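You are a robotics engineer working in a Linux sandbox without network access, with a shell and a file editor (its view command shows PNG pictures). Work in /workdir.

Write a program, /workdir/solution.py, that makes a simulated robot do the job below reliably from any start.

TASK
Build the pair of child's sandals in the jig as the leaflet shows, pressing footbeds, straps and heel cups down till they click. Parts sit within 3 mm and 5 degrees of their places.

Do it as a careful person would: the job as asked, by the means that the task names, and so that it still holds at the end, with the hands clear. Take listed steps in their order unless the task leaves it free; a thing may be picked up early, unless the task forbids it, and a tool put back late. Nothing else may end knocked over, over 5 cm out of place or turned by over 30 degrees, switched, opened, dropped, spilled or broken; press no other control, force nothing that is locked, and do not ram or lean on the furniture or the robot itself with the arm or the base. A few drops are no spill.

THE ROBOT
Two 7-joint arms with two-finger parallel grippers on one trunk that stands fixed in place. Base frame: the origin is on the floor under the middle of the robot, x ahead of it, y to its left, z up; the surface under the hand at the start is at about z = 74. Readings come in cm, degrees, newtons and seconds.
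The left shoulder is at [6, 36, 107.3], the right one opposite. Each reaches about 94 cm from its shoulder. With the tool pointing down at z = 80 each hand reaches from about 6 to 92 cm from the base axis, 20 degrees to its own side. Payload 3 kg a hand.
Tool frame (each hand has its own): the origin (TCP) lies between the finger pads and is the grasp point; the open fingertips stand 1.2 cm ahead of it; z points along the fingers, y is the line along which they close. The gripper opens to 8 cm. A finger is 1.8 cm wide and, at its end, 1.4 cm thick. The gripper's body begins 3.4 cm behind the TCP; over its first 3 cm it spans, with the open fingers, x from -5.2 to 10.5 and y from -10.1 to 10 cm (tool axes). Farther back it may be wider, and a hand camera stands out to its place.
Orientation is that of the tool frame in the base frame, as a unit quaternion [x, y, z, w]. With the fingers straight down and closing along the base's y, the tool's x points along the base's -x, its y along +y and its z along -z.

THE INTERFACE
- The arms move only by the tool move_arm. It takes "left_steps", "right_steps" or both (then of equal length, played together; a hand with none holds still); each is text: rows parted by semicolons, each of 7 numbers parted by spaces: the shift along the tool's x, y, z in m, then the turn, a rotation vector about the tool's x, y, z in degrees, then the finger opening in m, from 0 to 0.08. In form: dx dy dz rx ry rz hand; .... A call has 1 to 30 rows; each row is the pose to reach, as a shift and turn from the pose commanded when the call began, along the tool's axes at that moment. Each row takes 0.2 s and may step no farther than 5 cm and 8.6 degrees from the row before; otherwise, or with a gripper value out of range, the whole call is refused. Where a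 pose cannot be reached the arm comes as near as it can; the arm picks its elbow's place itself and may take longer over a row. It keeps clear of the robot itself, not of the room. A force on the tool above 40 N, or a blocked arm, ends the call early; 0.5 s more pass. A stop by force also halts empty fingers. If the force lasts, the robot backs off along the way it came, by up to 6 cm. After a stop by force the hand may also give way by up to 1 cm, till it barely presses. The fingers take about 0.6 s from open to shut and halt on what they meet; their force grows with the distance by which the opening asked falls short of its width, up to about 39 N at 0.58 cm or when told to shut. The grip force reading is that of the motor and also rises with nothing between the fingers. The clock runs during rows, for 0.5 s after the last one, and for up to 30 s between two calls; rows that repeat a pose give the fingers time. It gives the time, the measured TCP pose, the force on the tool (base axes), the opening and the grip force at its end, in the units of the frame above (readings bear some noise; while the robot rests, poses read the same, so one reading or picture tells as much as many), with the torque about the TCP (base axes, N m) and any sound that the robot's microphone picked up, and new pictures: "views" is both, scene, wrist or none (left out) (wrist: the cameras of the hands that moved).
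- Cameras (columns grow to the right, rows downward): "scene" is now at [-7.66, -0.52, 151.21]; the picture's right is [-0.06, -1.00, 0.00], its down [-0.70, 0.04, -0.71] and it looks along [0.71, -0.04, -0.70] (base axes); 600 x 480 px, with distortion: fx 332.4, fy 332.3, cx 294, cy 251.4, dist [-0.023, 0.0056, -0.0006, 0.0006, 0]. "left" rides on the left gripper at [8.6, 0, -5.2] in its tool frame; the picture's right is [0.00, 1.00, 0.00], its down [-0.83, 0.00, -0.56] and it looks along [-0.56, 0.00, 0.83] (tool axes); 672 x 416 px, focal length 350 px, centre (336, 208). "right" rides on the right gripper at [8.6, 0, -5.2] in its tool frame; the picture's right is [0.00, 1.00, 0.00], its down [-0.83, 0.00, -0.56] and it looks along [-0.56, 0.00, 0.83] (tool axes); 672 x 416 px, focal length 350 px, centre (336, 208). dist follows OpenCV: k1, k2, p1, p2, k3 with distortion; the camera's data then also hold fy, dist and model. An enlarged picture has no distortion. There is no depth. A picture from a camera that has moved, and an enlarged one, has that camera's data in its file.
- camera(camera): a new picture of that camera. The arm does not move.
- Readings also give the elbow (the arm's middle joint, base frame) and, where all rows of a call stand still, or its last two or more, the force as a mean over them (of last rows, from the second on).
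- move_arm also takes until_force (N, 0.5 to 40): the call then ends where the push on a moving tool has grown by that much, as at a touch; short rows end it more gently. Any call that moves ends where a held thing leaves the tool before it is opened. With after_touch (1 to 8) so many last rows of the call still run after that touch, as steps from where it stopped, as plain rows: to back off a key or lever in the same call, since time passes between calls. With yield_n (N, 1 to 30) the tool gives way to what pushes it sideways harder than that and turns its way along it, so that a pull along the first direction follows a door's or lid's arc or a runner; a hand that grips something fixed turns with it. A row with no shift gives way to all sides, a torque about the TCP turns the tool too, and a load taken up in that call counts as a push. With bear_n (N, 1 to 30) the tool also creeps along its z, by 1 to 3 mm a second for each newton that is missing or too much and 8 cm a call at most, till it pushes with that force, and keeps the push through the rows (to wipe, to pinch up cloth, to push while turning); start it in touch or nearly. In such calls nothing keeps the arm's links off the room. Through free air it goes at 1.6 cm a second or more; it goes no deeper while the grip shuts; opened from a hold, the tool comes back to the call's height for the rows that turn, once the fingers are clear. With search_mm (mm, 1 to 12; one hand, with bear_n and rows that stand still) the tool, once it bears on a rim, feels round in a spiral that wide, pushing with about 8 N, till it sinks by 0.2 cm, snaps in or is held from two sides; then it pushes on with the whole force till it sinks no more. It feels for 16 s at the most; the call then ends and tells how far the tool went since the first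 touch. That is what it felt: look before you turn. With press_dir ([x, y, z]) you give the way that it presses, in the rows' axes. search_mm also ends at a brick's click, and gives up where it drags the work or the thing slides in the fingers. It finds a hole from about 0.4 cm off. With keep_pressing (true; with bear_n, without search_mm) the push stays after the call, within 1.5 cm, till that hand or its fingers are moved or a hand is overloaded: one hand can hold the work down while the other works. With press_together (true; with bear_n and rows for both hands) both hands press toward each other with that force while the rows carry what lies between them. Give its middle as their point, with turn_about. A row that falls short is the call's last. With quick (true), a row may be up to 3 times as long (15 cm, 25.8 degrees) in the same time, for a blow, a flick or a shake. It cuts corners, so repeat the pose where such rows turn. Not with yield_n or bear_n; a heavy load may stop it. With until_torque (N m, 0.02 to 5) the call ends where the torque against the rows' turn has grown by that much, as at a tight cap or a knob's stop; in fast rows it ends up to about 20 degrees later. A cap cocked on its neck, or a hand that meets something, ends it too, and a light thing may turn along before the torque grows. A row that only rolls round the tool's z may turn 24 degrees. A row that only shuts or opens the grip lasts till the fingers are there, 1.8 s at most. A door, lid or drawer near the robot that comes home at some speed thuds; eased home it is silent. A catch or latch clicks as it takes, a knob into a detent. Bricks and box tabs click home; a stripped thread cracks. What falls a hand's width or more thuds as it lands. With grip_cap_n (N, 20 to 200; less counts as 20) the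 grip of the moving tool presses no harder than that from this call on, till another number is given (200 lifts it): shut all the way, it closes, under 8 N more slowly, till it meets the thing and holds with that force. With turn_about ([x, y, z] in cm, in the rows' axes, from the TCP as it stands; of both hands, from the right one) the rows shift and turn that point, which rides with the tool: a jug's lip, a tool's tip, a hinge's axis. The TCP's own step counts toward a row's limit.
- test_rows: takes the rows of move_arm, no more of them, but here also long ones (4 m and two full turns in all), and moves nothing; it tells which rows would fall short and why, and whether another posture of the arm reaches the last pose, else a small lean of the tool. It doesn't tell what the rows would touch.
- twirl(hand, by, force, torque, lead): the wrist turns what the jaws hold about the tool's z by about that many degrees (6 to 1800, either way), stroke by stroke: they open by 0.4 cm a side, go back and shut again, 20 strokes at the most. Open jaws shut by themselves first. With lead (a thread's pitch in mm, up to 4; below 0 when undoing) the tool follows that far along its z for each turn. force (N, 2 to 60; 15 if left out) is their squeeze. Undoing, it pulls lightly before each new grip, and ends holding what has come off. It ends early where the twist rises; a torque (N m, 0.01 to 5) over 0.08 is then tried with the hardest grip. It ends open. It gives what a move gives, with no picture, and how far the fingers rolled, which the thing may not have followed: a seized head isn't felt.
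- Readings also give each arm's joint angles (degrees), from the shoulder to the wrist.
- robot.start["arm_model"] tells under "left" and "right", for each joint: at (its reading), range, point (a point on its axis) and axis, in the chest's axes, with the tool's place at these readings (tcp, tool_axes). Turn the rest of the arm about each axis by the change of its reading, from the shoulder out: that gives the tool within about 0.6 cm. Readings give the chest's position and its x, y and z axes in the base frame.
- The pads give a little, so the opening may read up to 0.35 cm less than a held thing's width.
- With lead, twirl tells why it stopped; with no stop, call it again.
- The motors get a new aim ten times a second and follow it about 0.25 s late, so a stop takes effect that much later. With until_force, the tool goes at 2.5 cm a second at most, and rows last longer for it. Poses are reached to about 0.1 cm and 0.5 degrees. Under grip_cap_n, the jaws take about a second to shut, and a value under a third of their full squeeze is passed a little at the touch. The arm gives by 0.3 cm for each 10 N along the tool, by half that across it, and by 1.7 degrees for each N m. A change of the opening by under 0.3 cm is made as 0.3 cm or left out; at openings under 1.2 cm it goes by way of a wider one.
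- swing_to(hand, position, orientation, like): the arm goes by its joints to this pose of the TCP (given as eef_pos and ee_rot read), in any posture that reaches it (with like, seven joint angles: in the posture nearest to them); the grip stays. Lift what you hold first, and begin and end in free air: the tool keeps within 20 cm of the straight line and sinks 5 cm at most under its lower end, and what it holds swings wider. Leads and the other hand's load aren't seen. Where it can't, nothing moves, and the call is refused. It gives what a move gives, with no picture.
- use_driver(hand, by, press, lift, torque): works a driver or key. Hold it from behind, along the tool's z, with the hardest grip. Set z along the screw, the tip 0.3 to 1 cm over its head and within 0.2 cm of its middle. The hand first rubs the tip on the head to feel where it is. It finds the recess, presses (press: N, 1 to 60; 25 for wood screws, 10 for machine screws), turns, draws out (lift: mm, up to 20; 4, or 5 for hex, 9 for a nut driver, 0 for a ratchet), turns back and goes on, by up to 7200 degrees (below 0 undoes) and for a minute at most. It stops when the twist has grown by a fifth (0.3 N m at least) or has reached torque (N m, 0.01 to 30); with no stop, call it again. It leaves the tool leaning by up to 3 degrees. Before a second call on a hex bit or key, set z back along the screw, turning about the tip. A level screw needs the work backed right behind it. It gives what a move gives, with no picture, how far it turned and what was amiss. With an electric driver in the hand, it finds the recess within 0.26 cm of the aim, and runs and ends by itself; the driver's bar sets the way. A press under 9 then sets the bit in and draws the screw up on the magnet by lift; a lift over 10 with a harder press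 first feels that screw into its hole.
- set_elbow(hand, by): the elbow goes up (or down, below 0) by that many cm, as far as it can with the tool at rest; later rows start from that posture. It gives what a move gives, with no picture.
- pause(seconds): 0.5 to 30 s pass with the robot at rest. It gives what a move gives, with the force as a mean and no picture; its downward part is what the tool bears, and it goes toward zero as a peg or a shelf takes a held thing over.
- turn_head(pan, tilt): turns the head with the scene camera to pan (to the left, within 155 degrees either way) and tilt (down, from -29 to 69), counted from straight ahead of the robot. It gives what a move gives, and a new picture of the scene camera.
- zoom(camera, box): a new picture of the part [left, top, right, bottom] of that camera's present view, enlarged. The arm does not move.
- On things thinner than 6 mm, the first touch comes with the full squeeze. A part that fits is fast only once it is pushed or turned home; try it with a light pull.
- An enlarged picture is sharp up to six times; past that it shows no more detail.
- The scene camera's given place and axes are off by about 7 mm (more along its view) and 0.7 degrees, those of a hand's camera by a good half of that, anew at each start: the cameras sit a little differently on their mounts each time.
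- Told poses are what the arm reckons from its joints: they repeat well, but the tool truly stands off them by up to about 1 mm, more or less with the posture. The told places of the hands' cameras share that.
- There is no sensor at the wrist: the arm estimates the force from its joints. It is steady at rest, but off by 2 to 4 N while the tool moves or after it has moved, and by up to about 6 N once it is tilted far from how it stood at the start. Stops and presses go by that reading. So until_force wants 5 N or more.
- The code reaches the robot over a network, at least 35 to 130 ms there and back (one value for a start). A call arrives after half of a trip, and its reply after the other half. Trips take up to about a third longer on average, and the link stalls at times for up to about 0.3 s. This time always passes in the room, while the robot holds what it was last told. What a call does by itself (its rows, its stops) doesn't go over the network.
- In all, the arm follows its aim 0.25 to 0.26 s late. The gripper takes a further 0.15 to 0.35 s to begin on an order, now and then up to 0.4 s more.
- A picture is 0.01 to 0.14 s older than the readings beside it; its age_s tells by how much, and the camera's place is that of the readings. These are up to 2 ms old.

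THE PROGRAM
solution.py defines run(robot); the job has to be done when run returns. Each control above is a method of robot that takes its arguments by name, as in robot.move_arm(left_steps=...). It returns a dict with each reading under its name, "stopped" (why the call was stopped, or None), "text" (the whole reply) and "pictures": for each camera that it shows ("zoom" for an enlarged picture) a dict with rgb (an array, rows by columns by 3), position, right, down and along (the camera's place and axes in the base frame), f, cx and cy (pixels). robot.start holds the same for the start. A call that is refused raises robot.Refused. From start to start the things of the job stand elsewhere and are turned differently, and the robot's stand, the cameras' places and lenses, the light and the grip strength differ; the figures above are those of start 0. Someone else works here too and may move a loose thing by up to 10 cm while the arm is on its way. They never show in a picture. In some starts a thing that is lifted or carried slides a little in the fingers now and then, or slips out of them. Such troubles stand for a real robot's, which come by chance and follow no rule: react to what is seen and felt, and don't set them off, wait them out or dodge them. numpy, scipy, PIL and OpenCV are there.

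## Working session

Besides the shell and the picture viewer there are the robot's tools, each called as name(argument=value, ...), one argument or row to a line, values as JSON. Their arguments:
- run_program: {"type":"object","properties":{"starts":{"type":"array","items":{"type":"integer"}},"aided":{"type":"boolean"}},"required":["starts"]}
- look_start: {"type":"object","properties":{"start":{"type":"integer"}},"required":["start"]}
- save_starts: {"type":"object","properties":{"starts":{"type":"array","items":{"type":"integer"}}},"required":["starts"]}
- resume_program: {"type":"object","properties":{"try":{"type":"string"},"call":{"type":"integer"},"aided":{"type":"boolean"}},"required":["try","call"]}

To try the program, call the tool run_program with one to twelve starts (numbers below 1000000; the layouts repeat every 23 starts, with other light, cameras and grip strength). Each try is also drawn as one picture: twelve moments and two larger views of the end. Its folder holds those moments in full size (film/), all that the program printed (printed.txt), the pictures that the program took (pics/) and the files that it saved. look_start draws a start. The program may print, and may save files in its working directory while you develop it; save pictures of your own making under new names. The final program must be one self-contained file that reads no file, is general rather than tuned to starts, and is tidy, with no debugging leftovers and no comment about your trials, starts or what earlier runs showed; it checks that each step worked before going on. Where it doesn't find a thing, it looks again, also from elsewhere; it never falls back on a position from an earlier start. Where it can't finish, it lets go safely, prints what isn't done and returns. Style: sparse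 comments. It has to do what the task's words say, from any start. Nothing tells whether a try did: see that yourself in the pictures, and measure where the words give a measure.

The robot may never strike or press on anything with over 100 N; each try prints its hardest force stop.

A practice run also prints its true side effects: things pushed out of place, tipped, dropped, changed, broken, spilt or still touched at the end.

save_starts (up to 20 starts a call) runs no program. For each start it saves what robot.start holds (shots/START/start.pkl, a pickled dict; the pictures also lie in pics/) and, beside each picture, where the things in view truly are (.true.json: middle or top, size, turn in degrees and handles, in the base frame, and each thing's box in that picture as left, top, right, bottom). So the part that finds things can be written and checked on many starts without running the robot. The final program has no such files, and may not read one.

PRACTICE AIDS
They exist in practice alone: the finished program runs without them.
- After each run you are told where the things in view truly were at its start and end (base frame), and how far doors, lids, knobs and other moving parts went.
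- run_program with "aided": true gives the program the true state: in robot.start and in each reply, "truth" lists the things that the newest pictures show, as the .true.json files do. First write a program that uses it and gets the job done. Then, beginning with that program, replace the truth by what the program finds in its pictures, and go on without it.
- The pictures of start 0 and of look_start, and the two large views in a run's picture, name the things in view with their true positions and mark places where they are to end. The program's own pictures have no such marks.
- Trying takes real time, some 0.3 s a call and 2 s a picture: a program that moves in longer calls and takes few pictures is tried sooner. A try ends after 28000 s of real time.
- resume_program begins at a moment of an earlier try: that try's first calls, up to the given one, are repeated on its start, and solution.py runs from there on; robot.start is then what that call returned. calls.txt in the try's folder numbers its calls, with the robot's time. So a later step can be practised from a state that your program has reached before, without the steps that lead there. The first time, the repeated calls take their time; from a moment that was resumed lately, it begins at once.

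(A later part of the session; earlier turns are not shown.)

```bash
cd /workdir && wc -l dev/core.py solution.py && ls runs | tail -20
```

```text
  1696 dev/core.py
  1742 solution.py
  3438 total
018_start6
019_start10
019_start4
019_start7
019_start8
019_start9
020_start11
020_start13
020_start14
020_start15
020_start16
020_start8
021_start11
022_start11
023_start17
023_start18
023_start19
023_start20
023_start21
023_start22
```

```bash
cd /workdir && sed -n 1,560p dev/core.py
```

```text
"""Builds a pair of sandals in their jig. Lengths are in cm, angles in degrees, poses 4 x 4."""
from collections import Counter, namedtuple
from contextlib import suppress
from copy import copy
from itertools import product

import cv2
import numpy as np
from numpy.linalg import inv, norm
from scipy.interpolate import CubicSpline
from scipy.ndimage import gaussian_filter1d
from scipy.optimize import least_squares
from scipy.spatial.distance import cdist
from scipy.spatial.transform import Rotation


class Trouble(Exception):
    """A step did not work."""


# ---------------------------------------------------------------- poses

def frame(x=0.0, y=0.0, z=0.0, yaw=0.0):
    c, s = np.cos(np.radians(yaw)), np.sin(np.radians(yaw))
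    return np.array([[c, -s, 0, x], [s, c, 0, y], [0, 0, 1, z], [0, 0, 0, 1]])


def twist(six):
    pose = frame(*six[:3])
    pose[:3, :3] = cv2.Rodrigues(np.radians(np.array(six[3:], float)))[0]
    return pose


def untwist(pose):
    return np.r_[pose[:3, 3], Rotation.from_matrix(pose[:3, :3]).as_rotvec(degrees=True)]


def pitch(angle):
    return twist([0, 0, 0, 0, angle, 0])


def apply(pose, points):
    return points @ pose[:3, :3].T + pose[:3, 3]


def raised(pose, by):
    return frame(z=by) @ pose


def heading(pose):
    return np.degrees(np.arctan2(pose[1, 0], pose[0, 0]))


def slant(pose):
    return np.degrees(np.arccos(np.clip(pose[2, 2], -1, 1)))


def upright(pose, z):
    return frame(*pose[:2, 3], z, heading(pose))


def wrap(angle, middle=0.0):
    return (angle - middle + 180) % 360 - 180 + middle


def apart(a, b):
    """Distance and angle between two poses."""
    six = untwist(inv(a) @ b)
    return norm(six[:3]), norm(six[3:])


TABLE = 74.0
DOWN = np.diag([-1.0, 1, -1, 1])


def tool_pose(place, yaw=0.0, tilt=0.0, spin=0.0):
    """Fingers down, leaning ahead by tilt; a spin of 180 puts the camera on the far side."""
    return frame(*place, yaw) @ pitch(-tilt) @ frame(yaw=spin) @ DOWN


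def lean_and_spin(tool):
    axis = np.cross([0, 0, -1], tool[:3, 2])
    lean = axis / (norm(axis) + 1e-12) * np.degrees(np.arctan2(norm(axis), -tool[2, 2]))
    return lean, heading(twist([0, 0, 0, *-lean]) @ tool @ DOWN)


# ---------------------------------------------------------------- shapes
# A shape is a union of convex pieces, x toward the toe, z up from its foot.

class Shape:
    """The pieces show its colour; the extras only take up room."""

    def __init__(self, name, colour, pieces, faces=(), lines=(), turns=(0,), extras=()):
        self.name, self.colour, self.pieces = name, colour, list(pieces)
        self.faces, self.lines = faces, lines
        self.turns = [frame(yaw=turn) for turn in turns]
        self.solid = self.pieces + list(extras)
        self.points = np.vstack(self.solid)
        self.middle = (np.vstack(self.pieces).min(0) + np.vstack(self.pieces).max(0)) / 2
        self.radius = norm(self.points - self.middle, axis=1).max()
        self.height = self.points[:, 2].max()
        self.flat = self.height < self.radius / 4

    def above(self, z):
        """What shows of it when it is sunk that deep."""
        pieces = [np.maximum(piece, [-np.inf, -np.inf, z]) for piece in self.pieces if piece[:, 2].max() > z - 0.05]
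        return Shape(self.name, self.colour, pieces, self.faces)


def level(flat, z):
    return np.c_[flat, np.full(len(flat), z)]


def disc(x, y, radius, z, count=32):
    turn = np.arange(count) * 2 * np.pi / count
    return level(np.c_[x + radius * np.cos(turn), y + radius * np.sin(turn)], z)


def oblong(x, y, length, width, z):
    return level(np.array([[-1, -1], [1, -1], [1, 1], [-1, 1]]) * [length / 2, width / 2] + [x, y], z)


def block(xs, ys, zs):
    return np.array(list(product(xs, ys, zs)), float)


def post(x, y, *rings):
    return np.vstack([disc(x, y, radius, z, 12 if radius < 0.5 else 32) for radius, z in rings])


LEFT_SOLE = [
    (8.03, -0.07), (7.79, 0.99), (7.18, 1.9), (6.22, 2.6), (4.88, 3.05), (3.19, 3.23), (1.47, 3.2),
    (-0.36, 3.05), (-2.29, 2.86), (-4.13, 2.77), (-5.91, 2.62), (-6.86, 2.33), (-7.61, 1.7),
    (-7.98, 0.95), (-8.08, -0.27), (-7.9, -1.19), (-7.29, -2.02), (-6.4, -2.48), (-4.97, -2.66),
    (-3.26, -2.69), (-1.41, -2.79), (0.37, -2.98), (2.15, -3.15), (3.85, -3.14), (5.56, -2.99),
    (6.67, -2.6), (7.44, -1.98), (7.92, -1.04)]
PINS = [(7.23, 2.6), (7.44, -2.75), (3.6, 3.67), (3.57, -3.64), (-5.95, 3.12), (-5.92, -3.1), (-8.57, 0)]
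BOARD, OUTSOLE, POCKET, FOOTBED, TAB = 0.8, 1.0, 0.4, 1.2, 0.84
HEEL, CUP, INSTEP, TOE, SPACING = -5.2, -5.3, -0.6, 3.6, 5.2


def sole_outline(side, inset=0.0):
    """Anticlockwise from the toe; side is 1 for the left foot and -1 for the right."""
    knots = np.array(LEFT_SOLE + LEFT_SOLE[:1])
    curve = CubicSpline(np.arange(len(knots)), knots, bc_type="periodic")
    at = side * np.arange(112) / 4
    along = curve(at, 1) / norm(curve(at, 1), axis=1, keepdims=True)
    return (curve(at) + inset * along[:, ::-1] * [-1, 1]) * [1, side]


def sole_slices(side, *rings):
    stack = np.stack([level(sole_outline(side, inset), z) for z, inset in rings], 1)
    cuts = [0, 22, 25, 28, 31, 34, 37, 40, 56]
    return [stack[np.r_[a:b + 1, -b:1 - a]].reshape(-1, 3) for a, b in zip(cuts, cuts[1:])]


def outsole_shape(side, foot):
    peg = post(6.3, 0, (0.35, OUTSOLE), (0.3, 1.6))
    return Shape(foot + " outsole", "white", sole_slices(side, (OUTSOLE - 0.02, 0), (OUTSOLE, 0)),
                 [disc(HEEL, 0, 1.335, OUTSOLE)[::-1]], extras=sole_slices(side, (0, 0), (OUTSOLE, 0)) + [peg])


def footbed_shape(side, foot):
    holes = [disc(HEEL, 0, 1.035, FOOTBED), oblong(-7.45, 0, 0.37, 1.07, FOOTBED)]
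    for x, y, length in (TOE, 2.5, 1.67), (INSTEP, 2.255, 1.67), (CUP, 2.1, 0.87):
        holes += [oblong(x, sign * y, length, 0.37, FOOTBED) for sign in (1, -1)]
    return Shape(foot + " footbed", "yellow", sole_slices(side, (0, 0), (1.07, 0), (FOOTBED, 0.13)),
                 [hole[::-1] for hole in holes])


def tab(x, y, length, yaw=0):
    rings = [oblong(0, 0, length - 0.15, 0.09, 0)] + [oblong(0, 0, length, 0.305, z) for z in (0.19, TAB)]
    return apply(frame(x, y, 0, yaw), np.vstack(rings))


def arch(half, rise, leg, power, width):
    """A rounded band over a superellipse that rises in z from z = 0, on two straight legs."""
    turn = np.linspace(0, np.pi, 17)
    path = np.c_[half * np.sign(np.cos(turn)) * abs(np.cos(turn)) ** (2 / power),
                 rise * abs(np.sin(turn)) ** (2 / power)]
    path = np.vstack([[half, -leg], path, [-half, -leg]])
    out = np.gradient(path, axis=0)[:, ::-1] * [1, -1]
    out[:2], out[-2:] = [1, 0], [-1, 0]
    out /= norm(out, axis=1, keepdims=True)
    section = np.vstack([block((width / 2 - a, a - width / 2), (b, -b), (0,))
                         for a, b in ((0, 0.03), (0.035, 0.11), (0.12, 0.146))])
    rings = [np.c_[section[:, 0], at + section[:, 1:2] * normal] for at, normal in zip(path, out)]
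    return [np.vstack(pair) for pair in zip(rings, rings[1:])]


def strap_shape(name, colour, span, rise, top, extras=()):
    band = [piece + [0, 0, top - rise] for piece in arch(span - 0.035, rise, top - rise - TAB, 2.28, 2.29)]
    return Shape(name, colour, band + [tab(0, y, 1.6) for y in (span, -span)], turns=(0, 180), extras=extras)


def cup_shape():
    wall = [apply(frame(0.035, 0, (3.4 + TAB) / 2) @ pitch(-90), piece)
            for piece in arch(2.095, 2.19, 0.66, 2.17, 3.4 - TAB)]
    return Shape("heel cup", "purple", wall + [tab(0, 2.1, 0.8), tab(0, -2.1, 0.8), tab(-2.15, 0, 1.0, 90)])


def jig_shape():
    corners = [disc(x, y, 0.8, z, 16) for x in (9.35, -9.38) for y in (9.77, -9.77) for z in (-0.03, -BOARD)]
    lines = [level(sole_outline(side, 0.065) + [0, side * SPACING], 0) for side in (1, -1)]
    pins = [post(x, side * (y + SPACING), (0.4, 0), (0.4, 0.5), (0.25, 0.8)) for side in (1, -1) for x, y in PINS]
    return Shape("jig", "wood", [np.vstack(corners)], lines=lines, extras=pins)


JIG = jig_shape()
FEET = {1: "left", -1: "right"}
OUTSOLES = {side: outsole_shape(side, foot) for side, foot in FEET.items()}
FOOTBEDS = {side: footbed_shape(side, foot) for side, foot in FEET.items()}
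PAD = Shape("heel pad", "blue", [post(0, 0, (1.19, 0), (1.3, 0.11), (1.3, 0.37)),
                                 post(0, 0, (1.0, 0.37), (1.0, 1.35), (0.82, 1.6))], turns=range(0, 360, 15))
TOE_STRAP = strap_shape("toe strap", "pink", 2.5, 2.19, 3.41, [post(0, 0, (0.95, 3.4), (0.95, 3.75))])
INSTEP_STRAP = strap_shape("instep strap", "teal", 2.255, 3.1, 4.61)
STRAPS = (TOE_STRAP, INSTEP_STRAP)
HEEL_CUP = cup_shape()
LEAFLET = Shape("leaflet", "white", [block((z / 2, 19.3 - z / 5), (-21, 21), (z, z + 0.5)) for z in np.arange(0, 26.5, 0.5)])

# One step of the leaflet: its part for each foot, the step whose part takes it, its seat on that
# part, how deep it goes in, where and with what opening it is pressed if it clicks, how high
# above its foot the fingertips hold it and where along it they may do so.
Step = namedtuple("Step", "shapes base seat depth presses tips stations")
ALONG_SOLE = (-1.5, -2.5, -3.5, -4.5, -5.5, -0.5, 0.5, 1.5, 2.5, 3.5, 4.5)
ACROSS_BAND = (0, 0.35, -0.35)


def both(shape):
    return dict.fromkeys(FEET, shape)


STEPS = [
    Step(OUTSOLES, None, frame(), 0.8, (), (0.22,), ALONG_SOLE),
    Step(both(PAD), 0, frame(HEEL, 0, OUTSOLE - POCKET), POCKET, (), (0.62, 0.85, -0.3, -1.2), ACROSS_BAND),
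    Step(FOOTBEDS, 0, frame(0, 0, OUTSOLE), FOOTBED, ((0, 0), (-2.5, 0), (3, 0)), (0.25,), ALONG_SOLE),
    Step(both(TOE_STRAP), 2, frame(TOE, 0, FOOTBED - TAB), TAB, ((0, 0),), (1.1, 1.45, 1.8, 0.6), ACROSS_BAND),
    Step(both(INSTEP_STRAP), 2, frame(INSTEP, 0, FOOTBED - TAB), TAB, ((0, 0),), (1.05, 1.4, 2.0, 2.65), ACROSS_BAND),
    Step(both(HEEL_CUP), 2, frame(CUP, 0, FOOTBED - TAB), TAB, ((-0.7, 2.6),), (1.5, 1.9, 1.1, 0.6), (-0.3, 0.1, -0.8)),
]
KINDS = [list(dict.fromkeys(step.shapes.values())) for step in STEPS]


def title(index, side):
    return "the %s %s" % (FEET[side], STEPS[index].shapes[side].name.split(FEET[side] + " ")[-1])


class Thing:
    def __init__(self, shape, pose, quality=1.0):
        self.shape, self.pose, self.quality = shape, pose, quality

    @property
    def middle(self):
        return apply(self.pose, self.shape.middle)

    @property
    def points(self):
        return apply(self.pose, self.shape.points)

    @property
    def solid(self):
        return [apply(self.pose, piece) for piece in self.shape.solid]


class Load(Thing):
    """A part in the fingers, with its pose in the tool frame. The foam gives in the grip."""

    def __init__(self, shape, pose, width, source):
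        super().__init__(shape, pose)
        self.width, self.source, self.bias = width, source, 0.0

    def squeeze(self, arm):
        return min(1.0, (arm.width + 0.06) / self.width + self.bias)


# ---------------------------------------------------------------- the gripper, in its tool frame

CAMERA = np.array([[0, -0.827, -0.562, 8.6], [1, 0, 0, 0], [0, -0.562, 0.827, -5.28], [0, 0, 0, 1]])


def fingers(opening):
    tip = block((-0.9, 0.9), (0, 1.4), (-0.6, 1.2))
    shank = np.vstack([block((-1, 1), (0.7, 1.5), (-0.6,)), block((-1.1, 1.1), (1.0, 2.7), (-2.6, -3.4))])
    return [(piece + [0, opening / 2, 0]) * [1, sign, 1] for piece in (tip, shank) for sign in (1, -1)]


def finger_points(opening, closed):
    ys = np.linspace(closed / 2, opening / 2 + 1.4, 7)
    half = np.vstack([block(np.linspace(-0.9, 0.9, 5), ys, (1.2, -0.6)),
                      block((-1.1, 0, 1.1), (opening / 2 + 2.1,), (-1.5,)),
                      block((-1.1, 0, 1.1), (opening / 2 + 2.7,), (-2.5,))])
    return np.vstack([half, half * [1, -1, 1]])


BODY = np.vstack([block((-2.3, 0, 2.3), np.linspace(-10, 10, 15), (-3.4,)),
                  block((-3.2, 3.2), np.linspace(-10.3, 10.3, 9), (-6.5, -10)),
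                  block((-5.2, -3.6), (-1.7, 0, 1.7), (-4.7, -8.5)),
                  *[block((x,), (-1.7, 0, 1.7), (z,)) for x, z in ((9.6, -4.4), (7.6, -5.8), (11, -6.5), (5, -8))],
                  *[disc(0, 0, 6, z, 12) for z in (-13, -20, -28)]])
HAND = np.vstack([finger_points(8, 0), BODY])
PALM = [block((-2.6, 2.6), (-10.3, 10.3), (-3.4, -10)), block((5, 11), (-1.7, 1.7), (-4.4, -8))]


def hidden(points, eye):
    """The share of the points that the palm hides from the eye."""
    rays = points + np.linspace(0, 1, 60)[:, None, None] * (eye - points)
    return np.any([((rays > box.min(0)) & (rays < box.max(0))).all(2) for box in PALM], axis=(0, 1)).mean()


def grips(step, shape):
    """Ways to hold a part by its sides: cost, the tool's pose on it, its width there and whether the hold is firm."""
    ways = []
    for station, (rank, tip) in product(step.stations, enumerate(step.tips)):
        near = shape.points[abs(shape.points[:, 0] - station) < (0.9 if shape.flat else 1.6)]
        cost = 8 * abs(station - step.stations[0]) / shape.radius + 1.5 * rank ** 2
        for tilt, spin in product(range(-50, 51, 5) if shape.flat else range(-180, 180, 5), (0, 180)):
            span = near[(near[:, 2] > tip - 0.2) | (abs(tilt) > 80), 1]
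            lift = 0.9 * (abs(np.cos(np.radians(tilt))) + abs(np.sin(np.radians(tilt))))
            centre = (station, (span.max() + span.min()) / 2, tip + lift)
            ways.append((cost, tool_pose(centre, 0, tilt, spin) @ frame(z=-0.3), np.ptp(span),
                         shape not in STRAPS or tip < 1.2))
    return [np.array(column) for column in zip(*ways)]


GRIPS = {shape: grips(step, shape) for step, shapes in zip(STEPS, KINDS) for shape in shapes}


def lean_cost(down):
    """The cost of a tool whose fingers point down by that share."""
    lean = np.degrees(np.arccos(np.clip(down, -1, 1)))
    return np.where(lean < 62, (lean / 14) ** 2, np.inf)


# ---------------------------------------------------------------- seeing

# Log red/green and log blue/green of each material, counted from neutral grey.
COLOURS = {"white": (0.0, 0.0), "table": (-0.15, 0.15), "blue": (-0.72, 0.35), "teal": (-0.68, 0.0),
           "pink": (0.27, 0.03), "purple": (0.16, 0.37), "yellow": (0.05, -0.38), "wood": (0.27, -0.48)}
# The mix of red, green and blue in which a sole's top stands out most.
CONTRAST = {"white": (0, 0.5, 0.5), "yellow": (1, 0.5, -0.5)}
OUTLINE, FACE, LINE = range(3)
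Fit = namedtuple("Fit", "pose quality support information squeeze")


def chroma(rgb):
    logs = np.log(rgb + 6)
    return np.stack([logs[..., 0] - logs[..., 1], logs[..., 2] - logs[..., 1]], -1)


def colour_cast(rgb):
    """The camera's tint, judged by the table top."""
    smooth = cv2.blur(rgb.astype(np.float32), (5, 5))[::3, ::3]
    hues = chroma(smooth[smooth[..., 1] > 40]) - COLOURS["table"]
    cast = np.zeros(2)
    for radius in 0.16, 0.1, 0.06, 0.04:
        near = hues[norm(hues - cast, axis=1) < radius]
        if len(near) > 50:
            cast = np.median(near, axis=0)
    return cast


def fill(canvas, corners, value=1):
    hull = cv2.convexHull(np.clip(corners, -2e4, 2e4).astype(np.float32))
    cv2.fillConvexPoly(canvas, np.round(hull * 16).astype(np.int32), value, shift=4)


def grown(mask, pixels):
    size = 2 * max(1, int(round(pixels))) + 1
    return cv2.dilate(mask, cv2.getStructuringElement(cv2.MORPH_ELLIPSE, (size, size)))


def lookup(image, uv, outside=0):
    col, row = np.round(uv).astype(int).T
    inside = (col >= 0) & (col < image.shape[1]) & (row >= 0) & (row < image.shape[0])
    return np.where(inside, image[row * inside, col * inside], outside)


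class Shot:
    """A picture of a hand's camera."""

    def __init__(self, picture, arm):
        self.rgb = picture["rgb"].astype(np.float32)
        self.f, self.centre = picture["f"], np.array([picture["cx"], picture["cy"]])
        self.told = frame(*picture["position"])
        axes = np.stack([picture["right"], picture["down"], picture["along"]], 1)
        self.told[:3, :3] = Rotation.from_matrix(axes).as_matrix()
        self.camera = self.told @ arm.mount
        self.view = inv(self.camera)
        self.cast = arm.cast
        self.blind = self.cover([apply(arm.pose, piece) for piece in fingers(arm.width)], 0.016 * self.f)
        self.classes = {}

    def project(self, points):
        seen = apply(self.view, points)
        return self.centre + self.f * seen[..., :2] / np.maximum(seen[..., 2:], 0.5)

    def scale(self, point):
        return self.f / max(apply(self.view, point)[2], 1)

    def ray(self, uv):
        return self.camera[:3, :3] @ [*(uv - self.centre) / self.f, 1]

    def ground(self, uv, z):
        ray = self.ray(uv)
        return self.camera[:3, 3] + ray * (z - self.camera[2, 3]) / min(ray[2], -0.05)

    def cover(self, pieces, margin=0):
        mask = np.zeros(self.rgb.shape[:2], np.uint8)
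        for piece in pieces:
            if apply(self.view, piece)[:, 2].max() > 1:
                fill(mask, self.project(piece))
        return grown(mask, margin) if margin else mask

    def without(self, things):
        """The same picture with these things blanked out."""
        shot = copy(self)
        shot.blind = self.blind | self.cover([piece for thing in things for piece in thing.solid], 4)
        return shot

    def likeness(self, rgb):
        hue = chroma(rgb) - self.cast.astype(np.float32)
        weights = {}
        for name, pure in COLOURS.items():
            pure = np.float32(pure)
            share = np.clip(hue @ pure / (pure @ pure + 1e-9), 0.62, 1.6)
            weights[name] = np.exp(-((hue - share[..., None] * pure) ** 2).sum(-1) / 0.006) + 1e-30
        total = sum(weights.values())
        weights["white"] *= rgb[..., 1] > 70
        return {name: weight / total for name, weight in weights.items()}

    def mask(self, colour):
        if not self.classes:
            self.classes.update(self.likeness(cv2.GaussianBlur(self.rgb, (0, 0), 0.9)))
        return np.uint8((self.classes[colour] > 0.5) & (self.blind == 0))

    def blobs(self, shape, z):
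        """Patches of the shape's colour over the table, largest first, with their places at that height."""
        _, labels, stats, middles = cv2.connectedComponentsWithStats(
            cv2.morphologyEx(self.mask(shape.colour), cv2.MORPH_CLOSE, np.ones((3, 3))))
        for label in np.argsort(-stats[1:, 4])[:6] + 1:
            spot = self.ground(middles[label], z)
            area = (self.scale(spot) * shape.radius) ** 2
            if 0.12 * area < stats[label, 4] < 9 * area and 45 < spot[0] < 105 and -70 < spot[1] < 60:
                blob = np.uint8(labels == label)
                ring = (grown(blob, min(15, self.scale(spot))) > blob) & (self.blind == 0)
                if sum(self.mask(colour)[ring].sum() for colour in ("table", "wood", "yellow")) > 0.3 * ring.sum():
                    yield blob, spot

    def edges(self, shape, pose, spacing):
        """Points on the shape's visible edges, with their outward normals in the picture and their kind."""
        canvas = np.zeros(2 * np.array(self.rgb.shape[:2]), np.uint8)
        loops = [(face, FACE) for face in shape.faces] + [(line, LINE) for line in shape.lines]
        for piece in shape.pieces:
            uv = self.project(apply(pose, piece))
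            loops.append((piece[cv2.convexHull(uv.astype(np.float32), returnPoints=False)[:, 0]], OUTLINE))
            fill(canvas, 2 * uv + 0.5)
        rows = [np.zeros((0, 6))]
        for loop, kind in loops:
            uv = self.project(apply(pose, loop))
            run = np.roll(uv, -1, 0) - uv
            length = norm(run, axis=1) + 1e-9
            marks = np.r_[0, np.cumsum(length)]
            at = np.arange(spacing / 2, marks[-1], max(spacing, marks[-1] / 600))
            i = np.searchsorted(marks, at) - 1
            part = ((at - marks[i]) / length[i])[:, None]
            normal = run[i, ::-1] / length[i, None] * ([1, -1] if kind == OUTLINE else [-1, 1])
            points = loop[i] + (np.roll(loop, -1, 0)[i] - loop[i]) * part
            rows.append(np.c_[points, normal, np.full(len(i), kind)])
        points, normal, kind = np.split(np.vstack(rows), [3, 5], axis=1)
        uv, kind = self.project(apply(pose, points)), kind[:, 0]
        keep = (lookup(self.blind, uv + 3 * normal, 1) == 0) & (lookup(self.blind, uv - 3 * normal, 1) == 0)
        for out in 1.2, 3.5:
            keep &= (kind != OUTLINE) | (lookup(canvas, 2 * (uv + out * normal) + 0.5) == 0)
        return points[keep], normal[keep], kind[keep]

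    def search(self, shape, uv, normal, kind, reach, scale):
        """How far along each normal the edge lies in the picture, and whether there is one."""
        step = 0.5 if reach < 8 else 1.0
        count = int(reach / step) + 1
        offsets = np.arange(-count - 8, count + 9) * step
        spots = (uv[:, None] + normal[:, None] * offsets[:, None]).astype(np.float32)
        side = (normal[:, None, ::-1] * [1, -1]).astype(np.float32)
        strip = sum(cv2.remap(self.rgb, spots + k * side, None, cv2.INTER_LINEAR,
                              borderMode=cv2.BORDER_REPLICATE) for k in (-1, 0, 1)) / 3
        slope = gaussian_filter1d(strip, 0.8 / step, axis=1, order=1) / step
        like = gaussian_filter1d(self.likeness(strip)[shape.colour], 0.7 / step, axis=1)
        span = int(2 / step)
        # Gloss hides the colour, so very near its expected place any edge counts.
        gate = np.clip(np.roll(like, span, 1) - np.roll(like, -span, 1), 0.27 * (reach < 0.1 * scale), 1)
        score = gate * np.sqrt(norm(slope, axis=2) + (reach > 6) * 3) / 0.6
        if shape.faces:
            top = (kind == FACE) | (shape.colour == "white")
            score[top] = -(slope @ np.float32(CONTRAST[shape.colour]))[top] / 1.5
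        if shape.lines:
            ridge = gaussian_filter1d(np.log(strip[..., 0] + 10), 1 / step, axis=1, order=2) / step ** 2
            score[kind == LINE] = ridge[kind == LINE] / 0.02
        score, offsets = score[:, 8:-8], offsets[8:-8]
        best = (score * (1 - 0.3 * abs(offsets) / offsets[-1]))[:, 1:-1].argmax(1) + 1
        before, peak, after = (score[np.arange(len(best)), best + k] for k in (-1, 0, 1))
        shift = 0.5 * (before - after) / np.minimum(before - 2 * peak + after, -1e-6)
        return offsets[best] + step * np.clip(shift, -1.5, 1.5), (peak > 1) & (abs(shift) < 2)

    def measure(self, shape, poses, reach, stage):
        """One row for each edge point of the first pose, in units of the picture's noise.

        A row holds the point's slopes toward the other poses, its offset to the edge in the
        picture, whether that was found, the offset that counts as a hit and its length of edge.
        """
        scale = self.scale(apply(poses[0], shape.middle))
        spacing, window = np.clip(0.1 * scale, 1.5, 5), 2.5 * max(1, reach * scale / 2.5) ** stage
        points, normal, kind = self.edges(shape, poses[0], spacing)
        if not len(points):
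            return np.zeros((0, len(poses) + 3))
        uv = self.project(apply(poses[0], points))
        offset, found = self.search(shape, uv, normal, kind, window, scale)
        found &= (kind != FACE) | (window < max(2.6, 0.3 * scale))
        slopes = [((self.project(apply(pose, points)) - uv) * normal).sum(1) / 1e-3 for pose in poses[1:]]
        noise = max(0.4, 0.012 * scale)
        self._uv = uv  #DBG
        return np.c_[np.transpose([*slopes, offset]) / noise, found,
                     np.tile([max(0.7, 0.035 * scale) / noise, spacing / scale], (len(uv), 1))]

    def match(self, shape, blob, z, turns):
        """Poses with the middle at that height, best those whose silhouette covers the blob and little else."""
        rows, cols = np.nonzero(blob)
        spot = self.ground(np.array([cols.mean(), rows.mean()]), z)
        scale = self.scale(spot)
        shrink = min(1, 32 / (shape.radius * scale))
        half = int(1.4 * shape.radius * scale * shrink) + 4
        votes = cv2.resize(np.float32(blob * 2.0 - 1) * (self.blind == 0), None, fx=shrink, fy=shrink,
                           interpolation=cv2.INTER_AREA)
        votes = np.pad(votes, half)
        left, top = int(cols.min() * shrink), int(rows.min() * shrink)
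        votes = votes[top:int(rows.max() * shrink) + 2 * half + 2, left:int(cols.max() * shrink) + 2 * half + 2]
        cuts = np.cumsum([len(piece) for piece in shape.pieces])[:-1]

        def attempt(spot, turn):
            pose = frame(*spot) @ turn @ frame(*-shape.middle)
            uv = (self.project(apply(pose, np.vstack(shape.pieces))) - self.project(spot)) * shrink + half
            inside = np.zeros((2 * half + 1, 2 * half + 1), np.uint8)
            for corners in np.split(uv, cuts):
                fill(inside, corners)
            kernel = np.float32(2 * inside) - grown(inside, 3)
            _, score, _, at = cv2.minMaxLoc(cv2.matchTemplate(votes, kernel / abs(kernel).sum(), cv2.TM_CCORR))
            there = self.ground((np.add(at, (left, top)) + 0.5) / shrink - 0.5, z)
            return score, frame(*there - spot) @ pose, there, turn

        rough = sorted((attempt(spot, turn) for turn in turns), key=lambda tried: -tried[0])
        return sorted((attempt(*tried[2:])[:2] for tried in rough[:8]), key=lambda tried: -tried[0])

    def framed(self, thing):
        return lookup(np.ones_like(self.blind), self.project(thing.points)).mean()

    def shows(self, thing):
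        """The share of the thing's silhouette that has its colour; None where much is out of sight."""
        inside = self.cover([apply(thing.pose, piece) for piece in thing.shape.pieces]) > 0
        free = inside & (self.blind == 0)
        if self.framed(thing) < 0.7 or free.sum() <= 0.7 * inside.sum():
            return None
        return self.mask(thing.shape.colour)[free].mean()
```

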